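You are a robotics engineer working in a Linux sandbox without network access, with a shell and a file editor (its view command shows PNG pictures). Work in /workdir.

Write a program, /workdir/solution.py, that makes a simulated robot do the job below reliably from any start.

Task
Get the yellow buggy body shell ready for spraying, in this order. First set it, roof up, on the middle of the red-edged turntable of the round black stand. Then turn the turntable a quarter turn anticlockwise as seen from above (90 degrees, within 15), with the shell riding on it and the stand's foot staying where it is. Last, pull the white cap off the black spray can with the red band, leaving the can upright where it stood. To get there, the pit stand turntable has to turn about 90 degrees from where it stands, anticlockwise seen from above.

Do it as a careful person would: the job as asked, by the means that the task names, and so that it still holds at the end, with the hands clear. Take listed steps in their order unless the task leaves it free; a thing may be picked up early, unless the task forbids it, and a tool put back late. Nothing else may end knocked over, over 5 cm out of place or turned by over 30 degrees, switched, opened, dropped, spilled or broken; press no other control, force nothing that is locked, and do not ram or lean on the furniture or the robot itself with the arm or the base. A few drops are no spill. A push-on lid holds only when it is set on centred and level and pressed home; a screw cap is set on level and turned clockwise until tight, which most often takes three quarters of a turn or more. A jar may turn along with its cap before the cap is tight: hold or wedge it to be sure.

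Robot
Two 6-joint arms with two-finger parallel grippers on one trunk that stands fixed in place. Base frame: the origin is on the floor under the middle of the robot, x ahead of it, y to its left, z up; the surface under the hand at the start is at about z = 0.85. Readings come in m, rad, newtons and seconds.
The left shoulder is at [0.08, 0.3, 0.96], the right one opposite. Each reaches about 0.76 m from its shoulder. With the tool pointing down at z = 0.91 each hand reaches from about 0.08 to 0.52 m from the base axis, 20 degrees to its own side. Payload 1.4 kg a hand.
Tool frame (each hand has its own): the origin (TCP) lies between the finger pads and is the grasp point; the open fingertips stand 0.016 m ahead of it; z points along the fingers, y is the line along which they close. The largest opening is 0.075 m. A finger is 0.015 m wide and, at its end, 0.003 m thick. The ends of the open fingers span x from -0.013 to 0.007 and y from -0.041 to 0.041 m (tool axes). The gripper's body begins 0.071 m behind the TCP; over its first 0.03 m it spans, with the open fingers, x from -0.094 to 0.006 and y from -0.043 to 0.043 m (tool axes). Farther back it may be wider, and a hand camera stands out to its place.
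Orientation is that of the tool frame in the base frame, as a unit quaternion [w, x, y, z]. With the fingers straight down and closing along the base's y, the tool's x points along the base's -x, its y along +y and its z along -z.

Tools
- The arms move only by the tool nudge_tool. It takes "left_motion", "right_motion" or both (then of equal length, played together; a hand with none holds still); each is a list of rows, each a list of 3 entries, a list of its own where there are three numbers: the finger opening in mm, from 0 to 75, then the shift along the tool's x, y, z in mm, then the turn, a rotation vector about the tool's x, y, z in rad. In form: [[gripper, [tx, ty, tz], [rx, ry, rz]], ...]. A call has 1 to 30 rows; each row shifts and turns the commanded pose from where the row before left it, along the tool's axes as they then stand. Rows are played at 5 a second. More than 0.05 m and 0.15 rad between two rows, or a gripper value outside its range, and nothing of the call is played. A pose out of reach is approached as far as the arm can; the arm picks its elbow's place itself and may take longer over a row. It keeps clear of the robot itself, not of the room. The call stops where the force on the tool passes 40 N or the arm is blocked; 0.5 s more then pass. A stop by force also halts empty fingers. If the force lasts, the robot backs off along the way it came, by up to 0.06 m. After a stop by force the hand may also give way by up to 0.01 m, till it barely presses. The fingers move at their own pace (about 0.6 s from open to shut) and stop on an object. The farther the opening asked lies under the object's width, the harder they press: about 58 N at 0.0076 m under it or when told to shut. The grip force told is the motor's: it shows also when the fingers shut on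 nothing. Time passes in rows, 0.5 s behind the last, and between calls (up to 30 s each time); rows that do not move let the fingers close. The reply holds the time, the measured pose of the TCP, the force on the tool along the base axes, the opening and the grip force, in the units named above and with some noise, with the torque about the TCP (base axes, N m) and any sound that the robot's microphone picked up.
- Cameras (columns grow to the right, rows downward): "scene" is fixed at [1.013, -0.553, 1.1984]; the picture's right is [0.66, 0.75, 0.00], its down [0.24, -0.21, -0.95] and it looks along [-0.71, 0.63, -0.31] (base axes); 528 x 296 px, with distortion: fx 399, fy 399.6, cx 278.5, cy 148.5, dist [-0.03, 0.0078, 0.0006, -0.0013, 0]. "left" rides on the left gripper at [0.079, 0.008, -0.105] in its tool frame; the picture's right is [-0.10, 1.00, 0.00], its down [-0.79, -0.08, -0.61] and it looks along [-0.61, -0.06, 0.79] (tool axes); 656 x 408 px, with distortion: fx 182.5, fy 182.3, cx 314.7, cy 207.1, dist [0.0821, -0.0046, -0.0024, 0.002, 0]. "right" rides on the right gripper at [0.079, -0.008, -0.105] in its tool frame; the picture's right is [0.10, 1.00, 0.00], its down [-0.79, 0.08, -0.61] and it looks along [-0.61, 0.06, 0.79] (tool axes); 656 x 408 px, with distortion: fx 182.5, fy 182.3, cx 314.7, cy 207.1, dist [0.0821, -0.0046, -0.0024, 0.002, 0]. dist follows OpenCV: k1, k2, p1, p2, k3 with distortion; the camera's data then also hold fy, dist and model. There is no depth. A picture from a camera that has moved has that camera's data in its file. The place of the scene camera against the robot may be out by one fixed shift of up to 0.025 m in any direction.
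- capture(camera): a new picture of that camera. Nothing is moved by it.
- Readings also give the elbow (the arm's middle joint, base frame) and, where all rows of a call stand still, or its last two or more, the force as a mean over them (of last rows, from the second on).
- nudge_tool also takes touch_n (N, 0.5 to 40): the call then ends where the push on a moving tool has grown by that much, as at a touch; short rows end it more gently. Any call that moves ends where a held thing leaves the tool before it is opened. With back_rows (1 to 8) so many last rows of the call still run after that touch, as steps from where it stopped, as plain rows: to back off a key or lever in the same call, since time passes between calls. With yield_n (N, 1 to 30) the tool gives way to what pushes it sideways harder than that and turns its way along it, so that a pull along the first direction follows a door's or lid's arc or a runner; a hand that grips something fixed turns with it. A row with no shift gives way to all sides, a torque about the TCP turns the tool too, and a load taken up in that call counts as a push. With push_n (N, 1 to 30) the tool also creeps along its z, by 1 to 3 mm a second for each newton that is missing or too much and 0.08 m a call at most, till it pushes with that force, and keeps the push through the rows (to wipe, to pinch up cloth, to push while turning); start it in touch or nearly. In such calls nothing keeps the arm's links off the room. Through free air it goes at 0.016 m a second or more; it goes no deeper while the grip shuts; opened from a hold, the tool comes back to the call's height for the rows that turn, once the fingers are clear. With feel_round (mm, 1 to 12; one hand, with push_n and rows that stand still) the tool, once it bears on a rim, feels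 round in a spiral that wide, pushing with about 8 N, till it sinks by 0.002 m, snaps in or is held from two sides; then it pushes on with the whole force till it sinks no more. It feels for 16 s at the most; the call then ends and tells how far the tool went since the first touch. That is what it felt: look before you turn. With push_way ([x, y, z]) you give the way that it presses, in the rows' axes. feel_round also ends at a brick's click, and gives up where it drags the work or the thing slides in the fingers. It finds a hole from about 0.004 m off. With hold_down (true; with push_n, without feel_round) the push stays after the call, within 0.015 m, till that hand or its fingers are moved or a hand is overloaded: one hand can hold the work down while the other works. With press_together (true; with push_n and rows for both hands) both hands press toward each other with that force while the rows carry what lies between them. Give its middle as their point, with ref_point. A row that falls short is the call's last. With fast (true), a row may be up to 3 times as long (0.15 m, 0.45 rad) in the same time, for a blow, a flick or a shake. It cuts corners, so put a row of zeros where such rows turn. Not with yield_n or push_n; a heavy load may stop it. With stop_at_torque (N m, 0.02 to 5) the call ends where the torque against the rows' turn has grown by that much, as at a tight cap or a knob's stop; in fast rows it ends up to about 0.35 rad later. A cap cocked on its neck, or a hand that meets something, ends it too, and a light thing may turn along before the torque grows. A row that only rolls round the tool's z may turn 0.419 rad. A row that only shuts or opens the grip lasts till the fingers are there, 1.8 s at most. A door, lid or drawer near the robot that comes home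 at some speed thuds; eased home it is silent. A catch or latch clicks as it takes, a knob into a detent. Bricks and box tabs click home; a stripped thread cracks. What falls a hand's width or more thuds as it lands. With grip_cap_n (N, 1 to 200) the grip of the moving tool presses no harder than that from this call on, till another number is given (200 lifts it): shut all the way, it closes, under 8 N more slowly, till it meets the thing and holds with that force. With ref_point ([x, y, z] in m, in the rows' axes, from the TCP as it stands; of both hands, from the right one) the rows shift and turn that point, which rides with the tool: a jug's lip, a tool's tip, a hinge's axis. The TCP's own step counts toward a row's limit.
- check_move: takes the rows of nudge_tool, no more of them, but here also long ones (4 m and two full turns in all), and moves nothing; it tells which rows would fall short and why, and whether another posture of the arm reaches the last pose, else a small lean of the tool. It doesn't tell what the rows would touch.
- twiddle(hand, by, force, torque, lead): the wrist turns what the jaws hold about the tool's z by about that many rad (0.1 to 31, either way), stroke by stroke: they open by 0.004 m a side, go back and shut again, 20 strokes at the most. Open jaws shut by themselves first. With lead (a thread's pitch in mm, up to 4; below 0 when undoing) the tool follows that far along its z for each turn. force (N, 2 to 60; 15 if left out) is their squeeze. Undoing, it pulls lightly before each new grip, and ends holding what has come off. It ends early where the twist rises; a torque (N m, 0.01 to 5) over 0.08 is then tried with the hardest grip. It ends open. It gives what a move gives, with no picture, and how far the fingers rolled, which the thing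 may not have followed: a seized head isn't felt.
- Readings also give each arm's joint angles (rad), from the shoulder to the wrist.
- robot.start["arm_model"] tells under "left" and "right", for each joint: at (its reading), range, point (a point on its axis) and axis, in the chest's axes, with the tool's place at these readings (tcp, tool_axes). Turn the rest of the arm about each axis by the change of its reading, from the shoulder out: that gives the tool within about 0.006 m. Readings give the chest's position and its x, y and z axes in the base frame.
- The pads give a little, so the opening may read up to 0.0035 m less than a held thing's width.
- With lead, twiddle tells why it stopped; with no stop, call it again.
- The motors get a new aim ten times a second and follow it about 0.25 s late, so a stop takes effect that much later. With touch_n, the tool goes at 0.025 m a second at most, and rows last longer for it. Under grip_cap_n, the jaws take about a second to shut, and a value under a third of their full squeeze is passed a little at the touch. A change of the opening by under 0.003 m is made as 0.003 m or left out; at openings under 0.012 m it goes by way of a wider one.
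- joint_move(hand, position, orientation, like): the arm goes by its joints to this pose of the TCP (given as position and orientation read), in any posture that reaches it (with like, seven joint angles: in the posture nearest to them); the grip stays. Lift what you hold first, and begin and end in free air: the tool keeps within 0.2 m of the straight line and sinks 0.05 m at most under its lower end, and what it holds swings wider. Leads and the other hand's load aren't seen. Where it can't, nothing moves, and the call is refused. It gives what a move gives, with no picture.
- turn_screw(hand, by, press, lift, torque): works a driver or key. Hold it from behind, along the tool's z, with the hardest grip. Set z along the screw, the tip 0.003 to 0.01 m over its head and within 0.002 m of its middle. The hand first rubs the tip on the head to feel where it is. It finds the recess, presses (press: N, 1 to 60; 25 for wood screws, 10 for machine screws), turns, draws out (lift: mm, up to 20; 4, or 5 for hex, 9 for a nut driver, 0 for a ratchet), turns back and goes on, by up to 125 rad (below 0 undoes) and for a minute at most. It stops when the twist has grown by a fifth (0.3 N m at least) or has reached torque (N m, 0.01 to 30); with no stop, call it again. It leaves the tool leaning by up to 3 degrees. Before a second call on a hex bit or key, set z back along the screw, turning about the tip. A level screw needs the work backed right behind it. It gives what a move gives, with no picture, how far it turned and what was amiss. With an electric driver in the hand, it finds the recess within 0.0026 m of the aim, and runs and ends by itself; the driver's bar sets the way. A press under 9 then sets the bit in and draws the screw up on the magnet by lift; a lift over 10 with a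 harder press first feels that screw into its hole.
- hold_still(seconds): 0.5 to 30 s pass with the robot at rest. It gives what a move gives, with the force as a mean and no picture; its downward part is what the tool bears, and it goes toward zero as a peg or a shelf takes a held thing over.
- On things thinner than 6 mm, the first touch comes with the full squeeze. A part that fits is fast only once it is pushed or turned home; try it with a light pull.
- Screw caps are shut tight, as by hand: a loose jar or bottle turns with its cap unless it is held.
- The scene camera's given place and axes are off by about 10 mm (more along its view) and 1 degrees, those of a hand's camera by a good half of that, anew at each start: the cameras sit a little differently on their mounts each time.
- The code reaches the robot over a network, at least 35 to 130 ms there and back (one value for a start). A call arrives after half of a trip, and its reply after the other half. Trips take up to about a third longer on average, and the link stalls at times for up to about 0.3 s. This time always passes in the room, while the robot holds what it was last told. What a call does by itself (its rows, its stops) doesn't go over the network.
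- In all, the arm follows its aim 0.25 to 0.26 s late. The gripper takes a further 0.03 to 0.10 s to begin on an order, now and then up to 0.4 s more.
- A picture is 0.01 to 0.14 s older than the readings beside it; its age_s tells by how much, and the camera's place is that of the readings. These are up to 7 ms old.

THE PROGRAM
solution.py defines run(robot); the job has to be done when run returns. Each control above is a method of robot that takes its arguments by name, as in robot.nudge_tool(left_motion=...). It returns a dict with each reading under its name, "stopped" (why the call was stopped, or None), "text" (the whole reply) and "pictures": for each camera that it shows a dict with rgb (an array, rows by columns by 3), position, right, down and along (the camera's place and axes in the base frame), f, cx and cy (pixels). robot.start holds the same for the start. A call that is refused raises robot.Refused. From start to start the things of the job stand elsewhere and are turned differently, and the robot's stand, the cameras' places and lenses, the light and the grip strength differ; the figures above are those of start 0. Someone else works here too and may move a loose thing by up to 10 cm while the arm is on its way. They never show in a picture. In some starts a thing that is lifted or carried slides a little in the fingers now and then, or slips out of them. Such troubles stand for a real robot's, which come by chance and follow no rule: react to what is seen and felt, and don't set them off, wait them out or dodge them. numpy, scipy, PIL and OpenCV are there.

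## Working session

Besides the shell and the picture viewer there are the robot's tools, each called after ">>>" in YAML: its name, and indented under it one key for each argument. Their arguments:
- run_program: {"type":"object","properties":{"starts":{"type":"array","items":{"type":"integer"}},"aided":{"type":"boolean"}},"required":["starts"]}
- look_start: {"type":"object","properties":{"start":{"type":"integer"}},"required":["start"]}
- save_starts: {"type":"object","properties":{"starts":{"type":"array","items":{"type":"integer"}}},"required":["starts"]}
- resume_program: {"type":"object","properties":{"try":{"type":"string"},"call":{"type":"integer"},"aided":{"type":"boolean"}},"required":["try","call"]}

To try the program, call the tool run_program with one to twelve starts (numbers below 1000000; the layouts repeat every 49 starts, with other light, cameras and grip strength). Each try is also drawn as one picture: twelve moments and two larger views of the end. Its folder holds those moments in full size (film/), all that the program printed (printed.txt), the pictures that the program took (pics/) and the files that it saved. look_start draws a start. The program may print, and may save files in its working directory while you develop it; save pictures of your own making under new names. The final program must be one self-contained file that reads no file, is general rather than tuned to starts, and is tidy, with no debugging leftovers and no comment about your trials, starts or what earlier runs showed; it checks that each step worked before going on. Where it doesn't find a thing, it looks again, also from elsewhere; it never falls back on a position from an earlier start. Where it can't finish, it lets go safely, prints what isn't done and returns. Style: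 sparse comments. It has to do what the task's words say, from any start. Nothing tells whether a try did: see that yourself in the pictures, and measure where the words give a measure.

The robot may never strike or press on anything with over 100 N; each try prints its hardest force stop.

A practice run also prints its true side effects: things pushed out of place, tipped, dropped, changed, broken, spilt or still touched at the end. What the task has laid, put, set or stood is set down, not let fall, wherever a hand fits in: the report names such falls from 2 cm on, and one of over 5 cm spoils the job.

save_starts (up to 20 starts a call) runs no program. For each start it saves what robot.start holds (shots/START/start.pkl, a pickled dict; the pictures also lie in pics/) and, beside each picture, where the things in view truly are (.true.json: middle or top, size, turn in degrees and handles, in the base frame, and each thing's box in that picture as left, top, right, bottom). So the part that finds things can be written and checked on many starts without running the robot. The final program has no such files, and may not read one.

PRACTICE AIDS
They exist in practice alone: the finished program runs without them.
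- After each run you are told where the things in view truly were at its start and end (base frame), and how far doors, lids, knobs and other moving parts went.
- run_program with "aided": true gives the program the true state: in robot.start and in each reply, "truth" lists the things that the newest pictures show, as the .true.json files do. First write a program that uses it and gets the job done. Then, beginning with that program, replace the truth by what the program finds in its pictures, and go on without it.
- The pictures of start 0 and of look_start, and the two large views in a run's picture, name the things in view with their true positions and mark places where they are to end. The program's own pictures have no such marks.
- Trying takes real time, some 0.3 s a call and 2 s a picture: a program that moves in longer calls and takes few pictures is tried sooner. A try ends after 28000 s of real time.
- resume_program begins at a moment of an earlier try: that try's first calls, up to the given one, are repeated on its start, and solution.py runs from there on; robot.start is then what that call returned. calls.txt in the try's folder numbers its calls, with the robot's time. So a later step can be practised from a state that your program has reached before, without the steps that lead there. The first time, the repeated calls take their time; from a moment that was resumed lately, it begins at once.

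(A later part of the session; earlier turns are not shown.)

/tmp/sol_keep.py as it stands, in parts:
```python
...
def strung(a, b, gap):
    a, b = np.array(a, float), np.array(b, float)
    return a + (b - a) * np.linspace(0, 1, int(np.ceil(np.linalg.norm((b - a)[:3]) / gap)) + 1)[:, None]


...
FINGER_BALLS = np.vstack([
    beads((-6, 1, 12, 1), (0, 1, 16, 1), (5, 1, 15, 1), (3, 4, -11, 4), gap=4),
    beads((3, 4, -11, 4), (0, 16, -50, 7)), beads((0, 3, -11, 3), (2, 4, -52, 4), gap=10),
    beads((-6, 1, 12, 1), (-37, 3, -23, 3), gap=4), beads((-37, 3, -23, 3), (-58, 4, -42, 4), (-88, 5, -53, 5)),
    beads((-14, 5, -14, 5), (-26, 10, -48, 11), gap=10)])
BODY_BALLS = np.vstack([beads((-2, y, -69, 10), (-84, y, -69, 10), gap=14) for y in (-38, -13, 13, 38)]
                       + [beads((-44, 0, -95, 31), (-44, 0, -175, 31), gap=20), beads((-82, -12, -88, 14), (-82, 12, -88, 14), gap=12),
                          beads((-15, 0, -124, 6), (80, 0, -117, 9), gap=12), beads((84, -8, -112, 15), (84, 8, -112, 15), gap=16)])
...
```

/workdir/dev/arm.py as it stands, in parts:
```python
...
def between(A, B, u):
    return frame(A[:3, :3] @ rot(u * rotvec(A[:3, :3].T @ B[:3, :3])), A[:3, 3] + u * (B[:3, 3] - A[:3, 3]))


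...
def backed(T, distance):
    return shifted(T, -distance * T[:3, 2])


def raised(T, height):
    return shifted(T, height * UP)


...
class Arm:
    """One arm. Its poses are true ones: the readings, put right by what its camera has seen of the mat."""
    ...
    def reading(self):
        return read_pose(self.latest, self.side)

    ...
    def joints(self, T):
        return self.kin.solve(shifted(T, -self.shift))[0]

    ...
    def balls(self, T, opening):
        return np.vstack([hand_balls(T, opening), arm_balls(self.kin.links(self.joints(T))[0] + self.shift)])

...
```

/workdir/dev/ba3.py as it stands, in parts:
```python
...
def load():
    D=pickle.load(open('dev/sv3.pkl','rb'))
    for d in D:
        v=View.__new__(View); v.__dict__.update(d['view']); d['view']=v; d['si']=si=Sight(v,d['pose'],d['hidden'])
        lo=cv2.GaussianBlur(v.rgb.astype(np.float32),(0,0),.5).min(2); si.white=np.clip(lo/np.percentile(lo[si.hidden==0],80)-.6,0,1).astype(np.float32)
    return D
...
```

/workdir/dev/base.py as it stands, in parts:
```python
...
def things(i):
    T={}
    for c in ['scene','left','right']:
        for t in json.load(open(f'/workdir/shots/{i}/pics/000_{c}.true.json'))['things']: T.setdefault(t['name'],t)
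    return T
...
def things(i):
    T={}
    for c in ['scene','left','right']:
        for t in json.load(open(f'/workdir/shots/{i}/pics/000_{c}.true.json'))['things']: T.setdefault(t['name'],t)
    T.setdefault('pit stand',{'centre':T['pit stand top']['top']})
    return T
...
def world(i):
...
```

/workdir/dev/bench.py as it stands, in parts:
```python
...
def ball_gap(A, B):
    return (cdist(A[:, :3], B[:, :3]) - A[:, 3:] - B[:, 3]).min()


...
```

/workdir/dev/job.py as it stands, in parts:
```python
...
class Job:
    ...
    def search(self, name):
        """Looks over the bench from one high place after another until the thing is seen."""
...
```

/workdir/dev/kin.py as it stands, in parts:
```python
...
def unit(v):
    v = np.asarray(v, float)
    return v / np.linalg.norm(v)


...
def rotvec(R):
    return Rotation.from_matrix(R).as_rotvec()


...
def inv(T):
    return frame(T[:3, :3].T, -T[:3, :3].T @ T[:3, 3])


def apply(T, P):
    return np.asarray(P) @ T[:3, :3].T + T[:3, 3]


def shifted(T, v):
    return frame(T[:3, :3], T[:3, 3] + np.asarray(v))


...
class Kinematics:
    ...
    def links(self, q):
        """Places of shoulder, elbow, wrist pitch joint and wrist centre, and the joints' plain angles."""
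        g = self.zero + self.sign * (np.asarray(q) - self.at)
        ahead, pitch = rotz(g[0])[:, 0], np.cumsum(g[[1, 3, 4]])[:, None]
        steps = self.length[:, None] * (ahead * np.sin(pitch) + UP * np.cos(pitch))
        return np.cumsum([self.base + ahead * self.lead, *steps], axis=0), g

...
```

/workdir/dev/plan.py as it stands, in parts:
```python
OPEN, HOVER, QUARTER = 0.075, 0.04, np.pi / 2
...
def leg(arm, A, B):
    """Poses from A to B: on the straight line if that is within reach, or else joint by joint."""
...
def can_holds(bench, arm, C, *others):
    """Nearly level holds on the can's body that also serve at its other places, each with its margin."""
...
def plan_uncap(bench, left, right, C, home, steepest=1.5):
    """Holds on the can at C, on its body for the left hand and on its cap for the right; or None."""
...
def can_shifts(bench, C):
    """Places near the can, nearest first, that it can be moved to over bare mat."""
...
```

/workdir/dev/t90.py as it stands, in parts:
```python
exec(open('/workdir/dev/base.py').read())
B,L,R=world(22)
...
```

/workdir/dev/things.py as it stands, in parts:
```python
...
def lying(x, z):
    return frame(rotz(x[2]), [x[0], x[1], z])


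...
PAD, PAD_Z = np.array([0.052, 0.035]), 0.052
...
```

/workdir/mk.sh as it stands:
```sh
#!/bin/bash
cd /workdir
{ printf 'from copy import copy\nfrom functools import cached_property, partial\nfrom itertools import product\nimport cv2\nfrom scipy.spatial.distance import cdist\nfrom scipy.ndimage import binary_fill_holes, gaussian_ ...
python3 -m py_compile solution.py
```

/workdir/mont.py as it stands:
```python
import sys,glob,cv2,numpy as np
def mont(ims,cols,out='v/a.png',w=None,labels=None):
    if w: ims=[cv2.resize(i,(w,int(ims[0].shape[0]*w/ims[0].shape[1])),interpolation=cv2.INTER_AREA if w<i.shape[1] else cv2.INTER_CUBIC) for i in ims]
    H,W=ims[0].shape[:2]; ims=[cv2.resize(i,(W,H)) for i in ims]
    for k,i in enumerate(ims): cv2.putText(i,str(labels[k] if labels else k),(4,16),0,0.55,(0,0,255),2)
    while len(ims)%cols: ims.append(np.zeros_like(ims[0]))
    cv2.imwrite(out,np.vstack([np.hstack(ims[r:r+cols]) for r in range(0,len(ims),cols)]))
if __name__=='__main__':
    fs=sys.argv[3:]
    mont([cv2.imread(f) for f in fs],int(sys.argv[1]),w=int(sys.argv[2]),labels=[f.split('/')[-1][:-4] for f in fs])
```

>>> run_program:
  starts: [0]
  aided: true

```text
start 0: the program ran to its end; ended at 72 s after 400 calls; force stops 0; side effects: none; picture: runs/033_start0/film.png
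truly, at the start (base frame, m): buggy body shell middle [0.542, -0.24, 0.872], turned -157.0 degrees; pit stand top top [0.52, -0.05, 0.902], turned -90.0 degrees; pit stand turntable middle [0.52, -0.05, 0.897], turned to -0.0 degrees (shut 0.0, open 360.0); red spray paint can middle [0.548, 0.181, 0.939], turned -96.0 degrees; lid middle [0.548, 0.181, 1.023], turned -96.0 degrees; pit stand middle [0.52, -0.05, 0.871], turned -90.0 degrees; kitchen scale tare button middle [0.654, 0.185, 0.869], slid to -0.0 (shut 0.0, open 0.002); ribbed front wheel middle [0.688, -0.352, 0.877], turned -3.0 degrees; steering knuckle middle [0.688, -0.358, 0.877], turned to -0.0 degrees (shut -25.0, open 25.0); front suspension arm middle [0.686, -0.386, 0.875], turned to -0.1 degrees (shut -2.0, open 11.0); tie rod middle [0.702, -0.381, 0.877], slid to -0.0 (shut -0.007, open 0.007); front suspension arm middle [0.688, -0.463, 0.875], turned to -0.1 degrees (shut -2.0, open 11.0); kitchen scale middle [0.74, 0.24, 0.859], turned -90.0 degrees; steering knuckle middle [0.69, -0.49, 0.877], turned to -0.0 degrees (shut -25.0, open 25.0); servo tester switch middle [0.722, -0.161, 0.868], slid to 0.0 (shut 0.0, open 0.008); tie rod middle [0.705, -0.468, 0.877], slid to -0.0 (shut -0.007, open 0.007)
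truly, at the end (base frame, m): buggy body shell middle [0.542, -0.24, 0.872], turned -157.0 degrees; pit stand top top [0.52, -0.05, 0.902], turned -90.0 degrees; pit stand turntable middle [0.52, -0.05, 0.897], turned to -0.0 degrees (shut 0.0, open 360.0); red spray paint can middle [0.548, 0.181, 0.939], turned -96.0 degrees; lid middle [0.548, 0.181, 1.023], turned -96.0 degrees; pit stand middle [0.52, -0.05, 0.871], turned -90.0 degrees; kitchen scale tare button middle [0.654, 0.185, 0.869], slid to -0.0 (shut 0.0, open 0.002); ribbed front wheel middle [0.688, -0.352, 0.877], turned -3.0 degrees; steering knuckle middle [0.688, -0.358, 0.877], turned to -0.0 degrees (shut -25.0, open 25.0); front suspension arm middle [0.686, -0.386, 0.875], turned to -0.1 degrees (shut -2.0, open 11.0); tie rod middle [0.702, -0.381, 0.877], slid to -0.0 (shut -0.007, open 0.007); front suspension arm middle [0.688, -0.463, 0.875], turned to -0.1 degrees (shut -2.0, open 11.0); kitchen scale middle [0.74, 0.24, 0.859], turned -90.0 degrees; steering knuckle middle [0.69, -0.49, 0.877], turned to -0.0 degrees (shut -25.0, open 25.0); tie rod middle [0.705, -0.468, 0.877], slid to -0.0 (shut -0.007, open 0.007); servo tester switch middle [0.722, -0.161, 0.868], slid to 0.0 (shut 0.0, open 0.008)
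truly, parts that move: pit stand turntable turns from 0 (shut) to 360 (open) degrees: -0 at the start, -0 to -0 on the way, -0 at the end; kitchen scale tare button slides from 0 (shut) to 2 (open) mm: -0 at the start, -0 to -0 on the way, -0 at the end; steering knuckle turns from -25 (shut) to 25 (open) degrees: -0 at the start, -0 to -0 on the way, -0 at the end; front suspension arm turns from -2 (shut) to 11 (open) degrees: -0.1 at the start, -0.1 to -0.1 on the way, -0.1 at the end; tie rod slides from -7 (shut) to 7 (open) mm: -0 at the start, -0 to -0 on the way, -0 at the end; front suspension arm turns from -2 (shut) to 11 (open) degrees: -0.1 at the start, -0.1 to -0.1 on the way, -0.1 at the end; steering knuckle turns from -25 (shut) to 25 (open) degrees: -0 at the start, -0 to -0 on the way, -0 at the end; servo tester switch slides from 0 (shut) to 8 (open) mm: 0 at the start, 0 to 0 on the way, 0 at the end
every row is in reach
right hand would fall short: row 20 (row 20: the arm would meet the other arm; short by 0.008 m and 0.0 rad; another posture of the arm reaches the last pose)
every row is in reach
every row is in reach
```

```bash
cd /workdir; export OMP_NUM_THREADS=1; cat > dev/t91.py <<'E'
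exec(open('/workdir/dev/base.py').read())
import re, collections
B,L,R=world(0)
O=pickle.load(open('/workdir/runs/033_start0/guard.pkl','rb'))
print(collections.Counter(re.sub(r'[-\d.,]+','',o['text'])[:110].replace('  ','') for o in O).most_common(8))
nf=len(FINGER_BALLS); nb=len(BODY_BALLS)
def part(i): 
    if i<2*nf: return 'finger'
    i-=2*nf
    if i<nb:
        b=BODY_BALLS[i]; return 'cam' if b[0]>0.02 else 'body'
    i-=nb; return 'fore' if i<6 else 'wrist'
res=[]
for o in O:
    m=re.search(r'right hand would fall short: row [\d, ]+\(row (\d+): the arm would meet the other arm; short by ([\d.]+) m',o['text'])
    bl=L.balls(o['TL'],o['gl']/1000)
    if m and int(m[1])>5:
        k=int(m[1]); T=between(o['path'][k],o['path'][k-1],min(float(m[2])/.01,1)); hit=1
    elif 'every row' in o['text']:
        T=min(o['path'][5:],key=lambda T:ball_gap(bl,R.balls(T,o['gr']/1000))); hit=0
    else: continue
    br=R.balls(T,o['gr']/1000); D=cdist(bl[:,:3],br[:,:3])-bl[:,3:]-br[:,3]; i,j=np.unravel_index(D.argmin(),D.shape)
    res.append((hit,D.min(),tuple(sorted((part(i),part(j)))),o['TL'],T,o['gl'],o['gr']))
pickle.dump(res,open('/workdir/dev/guard.pkl','wb'))
for key in sorted({r[2] for r in res}):
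    h=np.array([r[1] for r in res if r[2]==key and r[0]])*1000; n=np.array([r[1] for r in res if r[2]==key and not r[0]])*1000
    print(key,'hit',len(h),np.percentile(h,[0,25,50,75,100]).round() if len(h) else '','free',len(n),np.percentile(n,[0,50,100]).round() if len(n) else '')
E
python3 dev/t91.py
```

```text
[('every row is in reach', 189), ('right hand would fall short: row(row : the arm would meet the other arm; short bym andrad; another postu', 25), ('right hand would fall short: row (row : the arm would meet the other arm; short bym andrad; another post', 23), ('right hand would fall short: row (row : the arm would meet the other arm; short bym andrad; another ', 21), ('right hand would fall short: row (row : the arm would meet the other arm; short bym andrad; another po', 20), ('right hand would fall short: row(row : the arm would meet the other arm; short bym andrad; another pos', 19), ('right hand would fall short: row(row : the arm would meet the other arm; short bym andrad; another p', 17), ('right hand would fall short: row(row : the arm would meet the other arm; short bym andrad; another', 17)]
('body', 'body') hit 14 [-34. -25. -17. -13. -10.] free 28 [-25. -16. -12.]
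('body', 'cam') hit 1 [10. 10. 10. 10. 10.] free 1 [-15. -15. -15.]
('body', 'finger') hit 61 [-33. -15.  -9.  -4.  47.] free 60 [-32. -15.  -3.]
('body', 'wrist') hit 35 [-41. -32. -26. -15.  42.] free 25 [-42. -27. -13.]
('cam', 'finger') hit 4 [-8.  2.  6. 11. 24.] free 1 [-19. -19. -19.]
('cam', 'wrist') hit 3 [-49.  -9.  32.  36.  41.] free 3 [-32. -32. -28.]
('finger', 'finger') hit 0  free 24 [-19. -13.  -9.]
('finger', 'wrist') hit 81 [-42. -21. -12.   5.  43.] free 40 [-41. -21. -10.]
('wrist', 'wrist') hit 9 [-38. -28. -27. -10.  -2.] free 7 [-45. -38. -12.]
```

```bash
cd /workdir; export OMP_NUM_THREADS=1; cat > dev/t92.py <<'E'
exec(open('/workdir/dev/base.py').read())
from scipy.optimize import least_squares
B,L,R=world(0); res=pickle.load(open('/workdir/dev/guard.pkl','rb'))
print(L.kin.offset)
u=np.linspace(0,1,25)[:,None]
def segs(A,T):
    s,e,p,w=A.kin.links(A.joints(T))[0]
    return dict(U=s+(e-s)*u,F=e+(p-e)*u,W=p+(w-p)*u,H=w+(T[:3,3]-w)*u)
rows=[]
for hit,g,k,TL,TR,gl,gr in res:
    a,b=segs(L,TL),segs(R,TR); d={}
    for i in 'FWH':
        for j in 'FWH':
            key=''.join(sorted(i+j)); d[key]=min(d.get(key,9),cdist(a[i],b[j]).min())
    rows.append((hit,g,k,d))
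for r in sorted([r for r in rows if r[0]],key=lambda r:-r[1])[::4]: print(round(r[1]*1000),r[2],{k:round(v*1000) for k,v in r[3].items()})
for k in rows[0][3]: print(k,'min hit',np.sort([r[3][k] for r in rows if r[0]])[:6].round(3),'min free',np.sort([r[3][k] for r in rows if not r[0]])[:6].round(3))
E
python3 dev/t92.py
```

```text
[ 0.0441 -0.      0.1664]
47 ('body', 'finger') {'FF': 307, 'FW': 279, 'FH': 180, 'WW': 260, 'HW': 136, 'HH': 131}
39 ('body', 'finger') {'FF': 301, 'FW': 246, 'FH': 159, 'WW': 259, 'HW': 119, 'HH': 111}
32 ('cam', 'wrist') {'FF': 276, 'FW': 240, 'FH': 229, 'WW': 225, 'HW': 177, 'HH': 141}
24 ('body', 'finger') {'FF': 237, 'FW': 173, 'FH': 162, 'WW': 169, 'HW': 135, 'HH': 132}
20 ('body', 'finger') {'FF': 227, 'FW': 195, 'FH': 189, 'WW': 182, 'HW': 147, 'HH': 119}
17 ('finger', 'wrist') {'FF': 207, 'FW': 151, 'FH': 145, 'WW': 151, 'HW': 122, 'HH': 113}
14 ('finger', 'wrist') {'FF': 180, 'FW': 139, 'FH': 137, 'WW': 142, 'HW': 136, 'HH': 129}
10 ('finger', 'wrist') {'FF': 267, 'FW': 249, 'FH': 204, 'WW': 216, 'HW': 134, 'HH': 103}
9 ('finger', 'wrist') {'FF': 224, 'FW': 169, 'FH': 150, 'WW': 166, 'HW': 118, 'HH': 94}
5 ('body', 'finger') {'FF': 266, 'FW': 260, 'FH': 209, 'WW': 239, 'HW': 148, 'HH': 119}
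4 ('finger', 'wrist') {'FF': 275, 'FW': 204, 'FH': 100, 'WW': 204, 'HW': 65, 'HH': 65}
2 ('finger', 'wrist') {'FF': 289, 'FW': 245, 'FH': 180, 'WW': 218, 'HW': 113, 'HH': 80}
-2 ('body', 'wrist') {'FF': 176, 'FW': 165, 'FH': 165, 'WW': 126, 'HW': 125, 'HH': 115}
-3 ('body', 'finger') {'FF': 233, 'FW': 197, 'FH': 185, 'WW': 190, 'HW': 142, 'HH': 108}
-5 ('finger', 'wrist') {'FF': 245, 'FW': 191, 'FH': 142, 'WW': 189, 'HW': 85, 'HH': 67}
-6 ('finger', 'wrist') {'FF': 183, 'FW': 139, 'FH': 139, 'WW': 126, 'HW': 112, 'HH': 100}
-7 ('body', 'finger') {'FF': 279, 'FW': 237, 'FH': 196, 'WW': 200, 'HW': 127, 'HH': 85}
-7 ('body', 'finger') {'FF': 258, 'FW': 232, 'FH': 212, 'WW': 206, 'HW': 139, 'HH': 51}
-8 ('cam', 'finger') {'FF': 218, 'FW': 156, 'FH': 147, 'WW': 155, 'HW': 127, 'HH': 105}
-9 ('body', 'finger') {'FF': 225, 'FW': 166, 'FH': 158, 'WW': 162, 'HW': 121, 'HH': 52}
-9 ('body', 'finger') {'FF': 262, 'FW': 237, 'FH': 174, 'WW': 207, 'HW': 105, 'HH': 70}
-10 ('wrist', 'wrist') {'FF': 171, 'FW': 155, 'FH': 156, 'WW': 116, 'HW': 116, 'HH': 95}
-11 ('body', 'body') {'FF': 173, 'FW': 142, 'FH': 142, 'WW': 116, 'HW': 112, 'HH': 71}
-11 ('body', 'wrist') {'FF': 208, 'FW': 170, 'FH': 170, 'WW': 123, 'HW': 120, 'HH': 104}
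-12 ('finger', 'wrist') {'FF': 232, 'FW': 185, 'FH': 172, 'WW': 171, 'HW': 120, 'HH': 91}
-13 ('body', 'finger') {'FF': 189, 'FW': 153, 'FH': 153, 'WW': 120, 'HW': 103, 'HH': 82}
-13 ('body', 'finger') {'FF': 226, 'FW': 210, 'FH': 197, 'WW': 188, 'HW': 143, 'HH': 82}
-14 ('body', 'body') {'FF': 171, 'FW': 167, 'FH': 168, 'WW': 141, 'HW': 118, 'HH': 41}
-14 ('body', 'wrist') {'FF': 175, 'FW': 152, 'FH': 152, 'WW': 126, 'HW': 115, 'HH': 97}
-15 ('body', 'wrist') {'FF': 168, 'FW': 151, 'FH': 151, 'WW': 131, 'HW': 124, 'HH': 74}
-16 ('body', 'finger') {'FF': 204, 'FW': 171, 'FH': 169, 'WW': 153, 'HW': 127, 'HH': 63}
-17 ('finger', 'wrist') {'FF': 220, 'FW': 165, 'FH': 163, 'WW': 147, 'HW': 117, 'HH': 94}
-17 ('body', 'body') {'FF': 181, 'FW': 171, 'FH': 166, 'WW': 153, 'HW': 121, 'HH': 33}
-18 ('body', 'finger') {'FF': 236, 'FW': 216, 'FH': 199, 'WW': 179, 'HW': 136, 'HH': 91}
-19 ('body', 'body') {'FF': 174, 'FW': 139, 'FH': 139, 'WW': 128, 'HW': 114, 'HH': 61}
-20 ('body', 'finger') {'FF': 240, 'FW': 194, 'FH': 174, 'WW': 167, 'HW': 117, 'HH': 83}
-20 ('finger', 'wrist') {'FF': 160, 'FW': 148, 'FH': 149, 'WW': 129, 'HW': 114, 'HH': 57}
-21 ('body', 'finger') {'FF': 253, 'FW': 216, 'FH': 188, 'WW': 178, 'HW': 122, 'HH': 6}
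-24 ('finger', 'wrist') {'FF': 189, 'FW': 167, 'FH': 167, 'WW': 141, 'HW': 128, 'HH': 104}
-24 ('finger', 'wrist') {'FF': 241, 'FW': 216, 'FH': 196, 'WW': 174, 'HW': 128, 'HH': 36}
-26 ('body', 'wrist') {'FF': 183, 'FW': 148, 'FH': 148, 'WW': 114, 'HW': 110, 'HH': 28}
-26 ('body', 'body') {'FF': 162, 'FW': 126, 'FH': 126, 'WW': 119, 'HW': 111, 'HH': 50}
-27 ('body', 'wrist') {'FF': 232, 'FW': 200, 'FH': 196, 'WW': 151, 'HW': 129, 'HH': 14}
-28 ('wrist', 'wrist') {'FF': 201, 'FW': 151, 'FH': 151, 'WW': 117, 'HW': 110, 'HH': 98}
-29 ('body', 'body') {'FF': 216, 'FW': 179, 'FH': 169, 'WW': 163, 'HW': 120, 'HH': 5}
-29 ('body', 'wrist') {'FF': 186, 'FW': 161, 'FH': 161, 'WW': 127, 'HW': 125, 'HH': 64}
-30 ('body', 'finger') {'FF': 248, 'FW': 209, 'FH': 177, 'WW': 191, 'HW': 116, 'HH': 30}
-31 ('finger', 'wrist') {'FF': 248, 'FW': 207, 'FH': 201, 'WW': 173, 'HW': 130, 'HH': 64}
-32 ('body', 'wrist') {'FF': 188, 'FW': 168, 'FH': 167, 'WW': 122, 'HW': 107, 'HH': 49}
-34 ('body', 'body') {'FF': 218, 'FW': 197, 'FH': 179, 'WW': 166, 'HW': 118, 'HH': 8}
-38 ('body', 'wrist') {'FF': 212, 'FW': 182, 'FH': 182, 'WW': 133, 'HW': 122, 'HH': 44}
-40 ('body', 'wrist') {'FF': 205, 'FW': 165, 'FH': 164, 'WW': 119, 'HW': 108, 'HH': 83}
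FF min hit [0.16  0.162 0.162 0.165 0.165 0.166] min free [0.159 0.164 0.166 0.166 0.167 0.169]
FW min hit [0.126 0.127 0.128 0.132 0.133 0.134] min free [0.122 0.122 0.129 0.129 0.135 0.139]
FH min hit [0.084 0.1   0.122 0.126 0.127 0.128] min free [0.122 0.122 0.129 0.129 0.135 0.136]
WW min hit [0.102 0.103 0.103 0.11  0.11  0.112] min free [0.094 0.098 0.098 0.099 0.099 0.106]
HW min hit [0.059 0.065 0.077 0.079 0.085 0.091] min free [0.08  0.085 0.087 0.09  0.091 0.091]
HH min hit [0.005 0.006 0.007 0.008 0.01  0.012] min free [0.002 0.004 0.005 0.005 0.006 0.006]
```

```bash
cd /workdir; export OMP_NUM_THREADS=1; cat > dev/t92.py <<'E'
exec(open('/workdir/dev/base.py').read())
B,L,R=world(0); res=pickle.load(open('/workdir/dev/guard.pkl','rb'))
hit=np.array([r[0] for r in res])>0
pre=[]
for h,g,k,TL,TR,gl,gr in res:
    pre.append([(A.balls(T,o/1000),A.kin.links(A.joints(T))[0],T) for A,T,o in ((L,TL,gl),(R,TR,gr))])
# distance from a probe point (fixed in tool frame or wrist link) to all balls of the other
def report(name,g):
    g=np.array(g)*1000; print(name,'hit',np.percentile(g[hit],[0,10,25,50,75,90,100]).round(),'free',np.percentile(g[~hit],[0,5,10,25,50]).round())
for ext in (-0.04,0,0.02,0.04,0.065):
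    g=[]
    for a,b in pre:
        d=[]
        for x,y in ((a,b),(b,a)):
            s,e,p,w=y[1]; links=np.vstack([strung([*e,.04],[*p,.04],.01),strung([*p,.04],[*(w+ext*unit(w-p)),.04],.01)]); d.append(ball_gap(x[0],links))
        g.append(min(d))
    report(ext,g)
for z in (-.16,-.14,-.12,-.1):
  for x0 in (-0.044,):
    g=[]
    for a,b in pre:
        d=[]
        for x,y in ((a,b),(b,a)):
            s,e,p,w=y[1]; links=np.vstack([strung([*e,.04],[*p,.04],.01),strung([*p,.04],[*w,.04],.01),strung([*w,.04],[*apply(y[2],[x0,0,z]),.04],.01)]); d.append(ball_gap(x[0],links))
        g.append(min(d))
    report(z,g)
E
python3 dev/t92.py
```

```text
-0.04 hit [ 4. 20. 30. 45. 55. 66. 92.] free [-3. 22. 35. 47. 59.]
0 hit [-12.   2.   9.  17.  29.  43.  71.] free [-36.  -1.   9.  19.  30.]
0.02 hit [-27.  -9.  -2.   6.  19.  36.  65.] free [-46. -11.  -2.   4.  18.]
0.04 hit [-47. -19. -11.  -2.  13.  30.  60.] free [-47. -25. -16.  -8.   4.]
0.065 hit [-51. -30. -22.  -9.   6.  24.  55.] free [-47. -37. -32. -21.  -9.]
-0.16 hit [-15.  -1.   7.  13.  26.  41.  71.] free [-37.  -2.   5.  15.  26.]
-0.14 hit [-30.  -9.  -3.   4.  20.  35.  66.] free [-41. -12.  -5.   2.  13.]
-0.12 hit [-38. -19. -12.  -1.  12.  32.  64.] free [-43. -22. -18.  -9.   3.]
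-0.1 hit [-45. -29. -18.  -5.   9.  29.  64.] free [-44. -34. -30. -20.  -8.]
```

```bash
cd /workdir; export OMP_NUM_THREADS=1; cat > dev/t93.py <<'E'
exec(open('/workdir/dev/base.py').read())
out=[]
for i in range(49):
    B,L,R=world(i); C=B.things['can']; B.things['shell']=B.things['stand']@lying([0,0,.3],PAD_Z)
    h=plan_uncap(B,L,R,C,C)
    if h is None:
        for M in can_shifts(B,C):
            if can_holds(B,L,C,M):
                h=plan_uncap(B,L,R,M,C,1.3)
                if h: C=M; break
    if h: out.append((i,C@h[0],C@h[1],ball_gap(L.balls(C@h[0],OPEN),R.balls(C@h[1],OPEN))))
    else: print('none',i)
pickle.dump(out,open('/workdir/dev/holds.pkl','wb')); print(np.round([1000*o[3] for o in out]))
E
time python3 dev/t93.py
cat > dev/probe9.py <<'E'
def run(robot):
    latest = dict(robot.start)
    L, R = Arm(robot, "left", latest), Arm(robot, "right", latest)
    for A in (L, R): A.offsets = np.zeros(7); A.shift = np.zeros(3)
    rng = np.random.default_rng(1); bad = 0
    row = lambda A, B, g: [g, (1000 * (inv(A) @ B)[:3, 3]).tolist(), rotvec((inv(A) @ B)[:3, :3]).tolist()]
    for i, G, H0, gap in pickle.load(open('/workdir/dev/holds.pkl', 'rb')):
        for d in ([0, 0, 0], [-.02, 0, 0], [0, .025, 0], [.02, 0, -.005]):
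            H = shifted(H0, d)
            def way(A, T):
                p = leg(A, A.reading(), T); return [A.reading()] + [p[int(round(k))] for k in np.linspace(0, len(p) - 1, 9)[1:]]
            a = way(L, backed(G, .08)) + [G] * 4; b = way(R, backed(H, .08)); b += [b[-1], backed(H, .04), H, raised(H, .05)]
            t = robot.check_move(left_motion=[row(x, y, 75) for x, y in zip(a, a[1:])], right_motion=[row(x, y, 75) for x, y in zip(b, b[1:])])['text']
            if 'every' not in t: print(i, d, round(gap, 3), t[:130].replace('\n', ' '))
E
./mk.sh probe9
```

```text
[12.  9. 12. 11. 14. 14. 14.  8. 10. 11. 14.  8.  8.  9. 14. 11. 11. 14. 10. 13. 12. 14. 14. 14. 11.  8.  9. 14. 14. 12. 13.  9. 12. 10. 13. 13.  8. 10. 13. 14. 13. 14. 10. 14. 14. 10. 14. 14. 13.]
real	1m7.350s
user	1m4.956s
sys	0m2.709s
```

>>> run_program:
  starts: [0]
  aided: true

```text
start 0: the program ran to its end; ended at 23 s after 196 calls; force stops 0; side effects: none; picture: runs/034_start0/film.png
truly, at the start (base frame, m): buggy body shell middle [0.542, -0.24, 0.872], turned -157.0 degrees; pit stand top top [0.52, -0.05, 0.902], turned -90.0 degrees; pit stand turntable middle [0.52, -0.05, 0.897], turned to -0.0 degrees (shut 0.0, open 360.0); red spray paint can middle [0.548, 0.181, 0.939], turned -96.0 degrees; lid middle [0.548, 0.181, 1.023], turned -96.0 degrees; pit stand middle [0.52, -0.05, 0.871], turned -90.0 degrees; kitchen scale tare button middle [0.654, 0.185, 0.869], slid to -0.0 (shut 0.0, open 0.002); ribbed front wheel middle [0.688, -0.352, 0.877], turned -3.0 degrees; steering knuckle middle [0.688, -0.358, 0.877], turned to -0.0 degrees (shut -25.0, open 25.0); front suspension arm middle [0.686, -0.386, 0.875], turned to -0.1 degrees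 (shut -2.0, open 11.0); tie rod middle [0.702, -0.381, 0.877], slid to -0.0 (shut -0.007, open 0.007); front suspension arm middle [0.688, -0.463, 0.875], turned to -0.1 degrees (shut -2.0, open 11.0); kitchen scale middle [0.74, 0.24, 0.859], turned -90.0 degrees; steering knuckle middle [0.69, -0.49, 0.877], turned to -0.0 degrees (shut -25.0, open 25.0); servo tester switch middle [0.722, -0.161, 0.868], slid to 0.0 (shut 0.0, open 0.008); tie rod middle [0.705, -0.468, 0.877], slid to -0.0 (shut -0.007, open 0.007)
truly, at the end (base frame, m): buggy body shell middle [0.542, -0.24, 0.872], turned -157.0 degrees; pit stand top top [0.52, -0.05, 0.902], turned -90.0 degrees; pit stand turntable middle [0.52, -0.05, 0.897], turned to -0.0 degrees (shut 0.0, open 360.0); red spray paint can middle [0.548, 0.181, 0.939], turned -96.0 degrees; lid middle [0.548, 0.181, 1.023], turned -96.0 degrees; pit stand middle [0.52, -0.05, 0.871], turned -90.0 degrees; kitchen scale tare button middle [0.654, 0.185, 0.869], slid to -0.0 (shut 0.0, open 0.002); ribbed front wheel middle [0.688, -0.352, 0.877], turned -3.0 degrees; steering knuckle middle [0.688, -0.358, 0.877], turned to -0.0 degrees (shut -25.0, open 25.0); front suspension arm middle [0.686, -0.386, 0.875], turned to -0.1 degrees (shut -2.0, open 11.0); tie rod middle [0.702, -0.381, 0.877], slid to -0.0 (shut -0.007, open 0.007); front suspension arm middle [0.688, -0.463, 0.875], turned to -0.1 degrees (shut -2.0, open 11.0); kitchen scale middle [0.74, 0.24, 0.859], turned -90.0 degrees; steering knuckle middle [0.69, -0.49, 0.877], turned to -0.0 degrees (shut -25.0, open 25.0); servo tester switch middle [0.722, -0.161, 0.868], slid to 0.0 (shut 0.0, open 0.008); tie rod middle [0.705, -0.468, 0.877], slid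 to -0.0 (shut -0.007, open 0.007)
truly, parts that move: pit stand turntable turns from 0 (shut) to 360 (open) degrees: -0 at the start, -0 to -0 on the way, -0 at the end; kitchen scale tare button slides from 0 (shut) to 2 (open) mm: -0 at the start, -0 to -0 on the way, -0 at the end; steering knuckle turns from -25 (shut) to 25 (open) degrees: -0 at the start, -0 to -0 on the way, -0 at the end; front suspension arm turns from -2 (shut) to 11 (open) degrees: -0.1 at the start, -0.1 to -0.1 on the way, -0.1 at the end; tie rod slides from -7 (shut) to 7 (open) mm: -0 at the start, -0 to -0 on the way, -0 at the end; front suspension arm turns from -2 (shut) to 11 (open) degrees: -0.1 at the start, -0.1 to -0.1 on the way, -0.1 at the end; steering knuckle turns from -25 (shut) to 25 (open) degrees: -0 at the start, -0 to -0 on the way, -0 at the end; servo tester switch slides from 0 (shut) to 8 (open) mm: 0 at the start, 0 to 0 on the way, 0 at the end
the last
11 [0.02, 0, -0.005] 0.008 right hand would fall short: row 12 (row 12: the arm is stretched; short by 0.011 m and 0.0 rad; no clear posture reaches the last
12 [0, 0.025, 0] 0.008 right hand would fall short: row 12 (row 12: the arm is stretched; short by 0.021 m and 0.0 rad; no clear posture reaches the last
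12 [0.02, 0, -0.005] 0.008 right hand would fall short: row 12 (row 12: the arm is stretched; short by 0.011 m and 0.0 rad; no clear posture reaches the last
13 [0, 0.025, 0] 0.009 right hand would fall short: row 12 (row 12: the arm is stretched; short by 0.02 m and 0.0 rad; no clear posture reaches the last 
13 [0.02, 0, -0.005] 0.009 right hand would fall short: row 12 (row 12: the arm is stretched; short by 0.004 m and 0.0 rad; no clear posture reaches the last
18 [0, 0.025, 0] 0.01 right hand would fall short: row 12 (row 12: the arm is stretched; short by 0.021 m and 0.0 rad; no clear posture reaches the last
18 [0.02, 0, -0.005] 0.01 right hand would fall short: row 12 (row 12: the arm is stretched; short by 0.008 m and 0.0 rad; no clear posture reaches the last
20 [0, 0.025, 0] 0.012 right hand would fall short: row 12 (row 12: the arm is stretched; short by 0.021 m and 0.0 rad; no clear posture reaches the last
20 [0.02, 0, -0.005] 0.012 right hand would fall short: row 12 (row 12: the arm is stretched; short by 0.007 m and 0.0 rad; no clear posture reaches the last
25 [0, 0.025, 0] 0.008 right hand would fall short: row 12 (row 12: the arm is stretched; short by 0.019 m and 0.0 rad; no clear posture reaches the last
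25 [0.02, 0, -0.005] 0.008 right hand would fall short: row 12 (row 12: the arm is stretched; short by 0.011 m and 0.0 rad; no clear posture reaches the last
33 [0, 0.025, 0] 0.01 right hand would fall short: row 12 (row 12: the arm is stretched; short by 0.008 m and 0.0 rad; no clear posture reaches the last
36 [0, 0.025, 0] 0.008 right hand would fall short: row 12 (row 12: the arm is stretched; short by 0.031 m and 0.0 rad; no clear posture reaches the last
36 [0.02, 0, -0.005] 0.008 right hand would fall short: row 12 (row 12: the arm is stretched; short by 0.018 m and 0.0 rad; no clear posture reaches the last
45 [0, 0.025, 0] 0.01 right hand would fall short: row 12 (row 12: the arm is stretched; short by 0.028 m and 0.0 rad; no clear posture reaches the last
45 [0.02, 0, -0.005] 0.01 right hand would fall short: row 12 (row 12: the arm is stretched; short by 0.018 m and 0.0 rad; no clear posture reaches the last
```

```bash
cd /workdir; grep -c . runs/034_start0/printed.txt; grep -i "meet" runs/034_start0/printed.txt | cut -c1-150; grep -v "stretched" runs/034_start0/printed.txt | cut -c1-150; grep "\[0, 0, 0\]" runs/034_start0/printed.txt | cut -c1-150
```

```text
23
```

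```bash
cd /workdir; for s in 18 108; do echo "=== $s"; grep -v "look \(left\|right\)" runs/027_start$s/log.txt | grep -E "=====|TROUBLE|^plan|OFFSET|REST|SHIFT|dragged|^push|costs|watch|above|down2|MISS|pinched|counts" | cut -c1-170; done
```

```text
=== 18
===== the bench is not surveyed 0.0
===== the shell is not set on the turntable 22.8
plan [62. 53.] None
pinched right t 53.6 p [ 0.6164 -0.1662  0.892 ] lead [ 0.2  1.6 -0.3] F [-5.3 -4.1 -0.9] op 0.04 
pinched right t 59.9 p [ 0.6153 -0.1668  0.8851] lead [-1.7  0.4 -4.4] F [3.4 2.2 1.3] op 0.0449 
  watch op 0.0449 share 0.64 [[19, 34], [16, 18]] stand [0.1 0.3] miss [ 1.  -5.4 -0.8] [0.3 0.7 0.3] | true [ 0.8 -1.8 -0.4] tilt 1 yaw 1.3
above [-2.3 -1.2  6.3]
down2 [ 0.4 -1.2  4.4]
  spot shell MISS
  spot shell MISS
  spot shell MISS
  spot shell MISS
  spot shell MISS
  spot shell MISS
  spot shell MISS
  spot shell MISS
  spot shell MISS
TROUBLE the shell could not be measured
  spot shell MISS
  spot shell MISS
  spot shell MISS
  spot shell MISS
  spot shell MISS
  spot shell MISS
counts [[7, 8], [17, 19]] dyaw -3.7
OFFSET [-7.1  2.1]
TRUE OFFSET [-7.  1.] rel 52 tilt 0
===== the turntable is not turned 278.9
REST 90.0
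costs 7.034969862230786 4.65694742499071 True
push right [60. 21. 21.  6.  6.  6. 21. 21. 21. 21.]
counts [[12, 19], [16, 19]] dyaw -2.7
OFFSET [-4.9  2.1]
TRUE OFFSET [-6.2  1.5] rel 52 tilt 0
REST 4.2
===== the cap is not off the can 317.8
SHIFT [ 0.    -0.075]
===== the can is not seen upright at its place 465.1
===== the shell is not seen in place at the end 471.7
counts [[10, 16], [17, 18]] dyaw 3.0
OFFSET [-5.2  4.8]
TRUE OFFSET [-6.2  1.5] rel 52 tilt 0
=== 108
===== the bench is not surveyed 0.0
  spot can MISS
===== the shell is not set on the turntable 21.7
plan None drag
pinched right t 50.1 p [ 0.5457 -0.2684  0.8912] lead [-0.6  0.7 -3.2] F [1.4 1.3 1.5] op 0.0462 
dragged right t 61.0 p [ 0.5464 -0.2522  0.9006] lead [-24.4   0.5 -26.6] F [-0.7  0.6  3.1] op 0.0403 
plan [  53. -121.] None
pinched right t 94.4 p [ 0.5456 -0.2518  0.8901] lead [-1.3 -1.7 -4.5] F [-2.2  1.   0.1] op 0.0445 
  watch op 0.0445 share 0.81 [[15, 32], [16, 19]] stand [ 0.6 -0.9] miss [-6.4  9.5 -0.3] [-0.4  1.7  1.2] | true [ 2.6 -0.6  0.3] tilt 1 yaw -0.7
  watch op 0.0445 share 0.79 [[16, 32], [18, 19]] stand [ 0.6 -0.9] miss [-2.6  5.5 -1.3] [-0.1  1.8  0.2] | true [ 7.4 -2.9  0.1] tilt 1 yaw 0.0
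above [ 0.3 -0.4  9.5]
down2 [0.3 0.4 1.2]
counts [[0, 7], [6, 11]] dyaw -0.7
  spot can MISS
OFFSET [-12.3   0.9]
TRUE OFFSET [-14.1   1.8] rel 58 tilt 0
===== the turntable is not turned 120.3
REST 90.6
costs 9.040815634233772 10.454285928330057 True
push right [52. -4. -4. -4. -4. 11. 26. 41. 41. 41.]
counts [[9, 25], [15, 18]] dyaw 0.3
OFFSET [-12.5  -7.2]
TRUE OFFSET [-13.9  -1.5] rel 60 tilt 0
REST 47.5
costs 0.9068088688183562 1.5752543786119113 True
push right [52. 26. 26. 26. 26. 26. 26.]
counts [[0, 4], [13, 18]] dyaw -0.8
OFFSET [-12.7  -0.8]
TRUE OFFSET [-13.6  -0.9] rel 58 tilt 0
REST -12.6
costs 9.776615567377837 inf True
push right [52. 71. 71. 71. 71.]
counts [[0, 4], [13, 18]] dyaw -0.3
OFFSET [-12.7  -1.6]
TRUE OFFSET [-13.4  -2.1] rel 59 tilt 0
REST -6.9
===== the cap is not off the can 212.7
===== the can is not seen upright at its place 284.7
===== the shell is not seen in place at the end 292.9
counts [[0, 5], [16, 18]] dyaw -0.5
OFFSET [-12.1  -1.5]
TRUE OFFSET [-13.4  -2.1] rel 59 tilt 0
```

```bash
cd /workdir; sed -n '/^plan \[  53/,/cap is not off/p' runs/027_start108/log.txt | cut -c1-190
```

```text
plan [  53. -121.] None
#7 look left lev True area 0.028 True miss [-2.1  1.2  0.1  1. ] dq [-1.5  0.3  0.1 -0.4  1.2 -2.8] [ -9.4 -15.3  -1.3]
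  spot stand [ 0.5727 -0.0502  0.85  ] 1.2 | err [ 2.7 -0.2] 1.2 tilt 0
#8 look right lev True area 0.025 True miss [ 0.3 -0.2 -0.2 -0.7] dq [-0.   0.  -0.1 -2.2  1.4  3. ] [-10.6   3.6   0.7]
  spot shell [ 0.5341 -0.2501  0.8521] 171.8 | err [ 0.1 -0.1] -0.2 tilt 0
pregrasp share 0.78 shift [0.9 3.1 2.1] -0.1
pinched right t 94.4 p [ 0.5456 -0.2518  0.8901] lead [-1.3 -1.7 -4.5] F [-2.2  1.   0.1] op 0.0445 
#9 look right lev True area 0.029 True miss [-3.2  0.3  0.2 -0.2] dq [-0.   0.4 -0.1 -2.5  1.2  3.1] [-11.3   2.8   1.3]
#10 look left lev True area 0.036 True miss [-1.6 -0.1 -0.1 -0.1] dq [-1.3  0.3  0.1 -0.6  1.2 -2.8] [-12.2 -12.6  -1.5]
  watch op 0.0445 share 0.81 [[15, 32], [16, 19]] stand [ 0.6 -0.9] miss [-6.4  9.5 -0.3] [-0.4  1.7  1.2] | true [ 2.6 -0.6  0.3] tilt 1 yaw -0.7
#11 look left lev True area 0.036 True miss [-0.7  0.1  0.1  0.2] dq [-1.3  0.3  0.1 -0.5  1.2 -2.8] [-12.6 -13.1  -1.4]
  watch op 0.0445 share 0.79 [[16, 32], [18, 19]] stand [ 0.6 -0.9] miss [-2.6  5.5 -1.3] [-0.1  1.8  0.2] | true [ 7.4 -2.9  0.1] tilt 1 yaw 0.0
above [ 0.3 -0.4  9.5]
down2 [0.3 0.4 1.2]
#12 look right lev True area 0.045 True miss [ 3.8 -0.9  0.2 -0.9] dq [-0.   0.  -0.1 -2.1  1.5  3.1] [-9.8  4.   0.8]
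  spot shell [ 0.5647 -0.0596  0.902 ] -121.9 | err [3.7 1.4] 0.1 tilt 0
  spot stand [ 0.572  -0.0496  0.8501] -172.5 | err [2.  0.4] -172.5 tilt 0
counts [[0, 7], [6, 11]] dyaw -0.7
  spot can MISS
OFFSET [-12.3   0.9]
TRUE OFFSET [-14.1   1.8] rel 58 tilt 0
===== the turntable is not turned 120.3
REST 90.6
costs 9.040815634233772 10.454285928330057 True
push right [52. -4. -4. -4. -4. 11. 26. 41. 41. 41.]
#13 look right lev True area 0.027 True miss [-3.1 -0.4 -0.8  0.8] dq [ 0.2  0.3 -0.1 -2.4  1.5  3. ] [-9.6  1.5  1. ]
  push err [-5.2 -3.1 -9.9] F [ 3.6  4.4 -1.3] finger at 150.1
  push err [0.1 1.7 0.2] F [ 4.5  4.9 -2.2] finger at 162.5
  push err [ 0.2 -0.4  0.1] F [ 5.4  6.5 -2.9] finger at 174.4
  push err [ 0.4 -2.4  0.2] F [-5.4 -2.5 -2.1] finger at -171.1
  push err [ 0.4 -0.1  0.6] F [3.4 3.6 0.2] finger at -156.6
  push err [-0.6 -0.8  0.9] F [-4.  -1.5  0.1] finger at -142.0
  push err [ 1.1 -0.3 -0.3] F [-5.3 -1.4 -0.6] finger at -130.2
#14 look right lev True area 0.022 True miss [-1.9 -0.1 -0.2 -0.7] dq [-0.1  0.1 -0.  -2.2  1.5  2.9] [-10.1   4.2   0. ]
  spot shell [ 0.5816 -0.0607  0.902 ] -78.9 | err [6.6 2.3] -3.9 tilt 0
  spot stand [ 0.5722 -0.0499  0.8498] -128.5 | err [2.2 0.1] -173.9 tilt 0
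counts [[9, 25], [15, 18]] dyaw 0.3
  spot can [0.518  0.1201 0.852 ] 0.0 | err [17.  26.1] 0.0 tilt 0
OFFSET [-12.5  -7.2]
TRUE OFFSET [-13.9  -1.5] rel 60 tilt 0
REST 47.5
costs 0.9068088688183562 1.5752543786119113 True
push right [52. 26. 26. 26. 26. 26. 26.]
#15 look right lev True area 0.029 True miss [ 0.8 -0.2  0.1 -0.6] dq [-0.1  0.1 -0.1 -2.2  1.5  3. ] [-10.3   4.6   0.6]
  push err [-1.6  0.3 -1.8] F [-5.4 -1.9  0.1] finger at -168.7
  push err [ 1.6  0.1 -2.6] F [3.  1.5 0.2] finger at -156.7
  push err [-1.5 -1.2 -3. ] F [-1.7  1.  -3.2] finger at -144.8
  push err [-0.5  0.8  5.5] F [-5.8 -2.1  0. ] finger at -132.7
#16 look right lev True area 0.039 True miss [-4.4  0.5 -1.  -0.2] dq [-0.1  0.2 -0.  -2.5  1.5  3. ] [-11.1   3.2   0.4]
  spot shell [ 0.5876 -0.0502  0.902 ] -18.8 | err [4.6 3.8] 2.2 tilt 0
  spot stand [ 0.5753 -0.0469  0.85  ] -69.5 | err [5.3 3.1] -170.3 tilt 0
counts [[0, 4], [13, 18]] dyaw -0.8
  spot can [0.5076 0.0973 0.8496] -0.0 | err [6.6 3.3] -0.0 tilt 0
OFFSET [-12.7  -0.8]
TRUE OFFSET [-13.6  -0.9] rel 58 tilt 0
REST -12.6
costs 9.776615567377837 inf True
push right [52. 71. 71. 71. 71.]
#17 look right lev True area 0.036 True miss [1.  0.1 0.6 0.2] dq [ 0.1  0.1 -0.  -2.2  1.5  3.1] [-9.6  2.   0.5]
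  push err [ 0.  -0.5 -1.4] F [-12.3  -1.4  -1.5] finger at -93.8
  push err [-0.1 -0.8 -4.4] F [ 1.5 -0.6 -3. ] finger at -100.9
#18 look right lev True area 0.037 True miss [-2.4  0.3 -0.8 -0.1] dq [ 0.   0.2 -0.  -2.6  1.5  3.1] [-11.    2.    0.3]
  spot shell [ 0.5873 -0.0515  0.902 ] -24.5 | err [4.3 2.5] 1.5 tilt 0
  spot stand [ 0.575  -0.0477  0.85  ] -74.7 | err [5.  2.3] -169.9 tilt 0
counts [[0, 4], [13, 18]] dyaw -0.3
  spot can [0.5064 0.0958 0.8508] -0.0 | err [5.4 1.8] -0.0 tilt 0
OFFSET [-12.7  -1.6]
TRUE OFFSET [-13.4  -2.1] rel 59 tilt 0
REST -6.9
===== the cap is not off the can 212.7
```

```bash
cd /workdir; export OMP_NUM_THREADS=1; cat dev/sv.py; grep -n "MISS" -B1 runs/027_start18/log.txt | grep "#" | cut -c1-60 | head -20
```

```text
exec(open('dev/base.py').read())
run,name=sys.argv[1:3]; Z=sights(run); ks=[int(a) for a in sys.argv[3:]]; ims=[]
for k in ks:
    si=Z[k]
    try: sets=[si.project(apply(true_pose(si,n),OUTLINES[n])) for n in name.split(',') if n!='-']
    except KeyError: sets=[]
    ims.append(whole(si,sets))
mont(ims,2 if len(ks)<7 else 3,labels=ks,w=780 if len(ks)<7 else 560)
27-#8 look right lev True area 0.039 True miss [-0.8 -0.6 -0
29-#9 look right lev True area 0.059 True miss [-1.   0.2 -0
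31-#10 look right lev True area 0.054 True miss [ 4.  -0.4  
33-#11 look right lev True area 0.044 True miss [-5.6  0.8 -
37-#13 look right lev True area 0.039 True miss [-1.5 -0.5 -
39-#14 look right lev True area 0.059 True miss [-0.   0.1  
41-#15 look right lev True area 0.025 True miss [ 1.9 -0.3  
43-#16 look right lev True area 0.043 True miss [-5.3  0.7 -
47-#18 look right lev True area 0.040 True miss [-0.9 -0.4 -
56-#21 look right lev True area 0.030 True miss [-1.8  0.  -
58-#22 look right lev True area 0.036 True miss [ 1.  -0.1  
62-#24 look right lev True area 0.027 True miss [ 3.1 -0.4  
64-#25 look right lev False area 0.043 False miss [-4.7  1. 
68-#27 look right lev True area 0.024 True miss [-0.6  0.3  
70-#28 look right lev True area 0.042 True miss [-0.2 -0.1 -
```

```bash
cd /workdir; export OMP_NUM_THREADS=1; python3 dev/sv.py 027_start108 - 10 12 13 14 15 16 && cp v/a.png v/b.png; python3 dev/sv.py 027_start18 - 8 9 10 11 14 21
```

```text
(no output)
```

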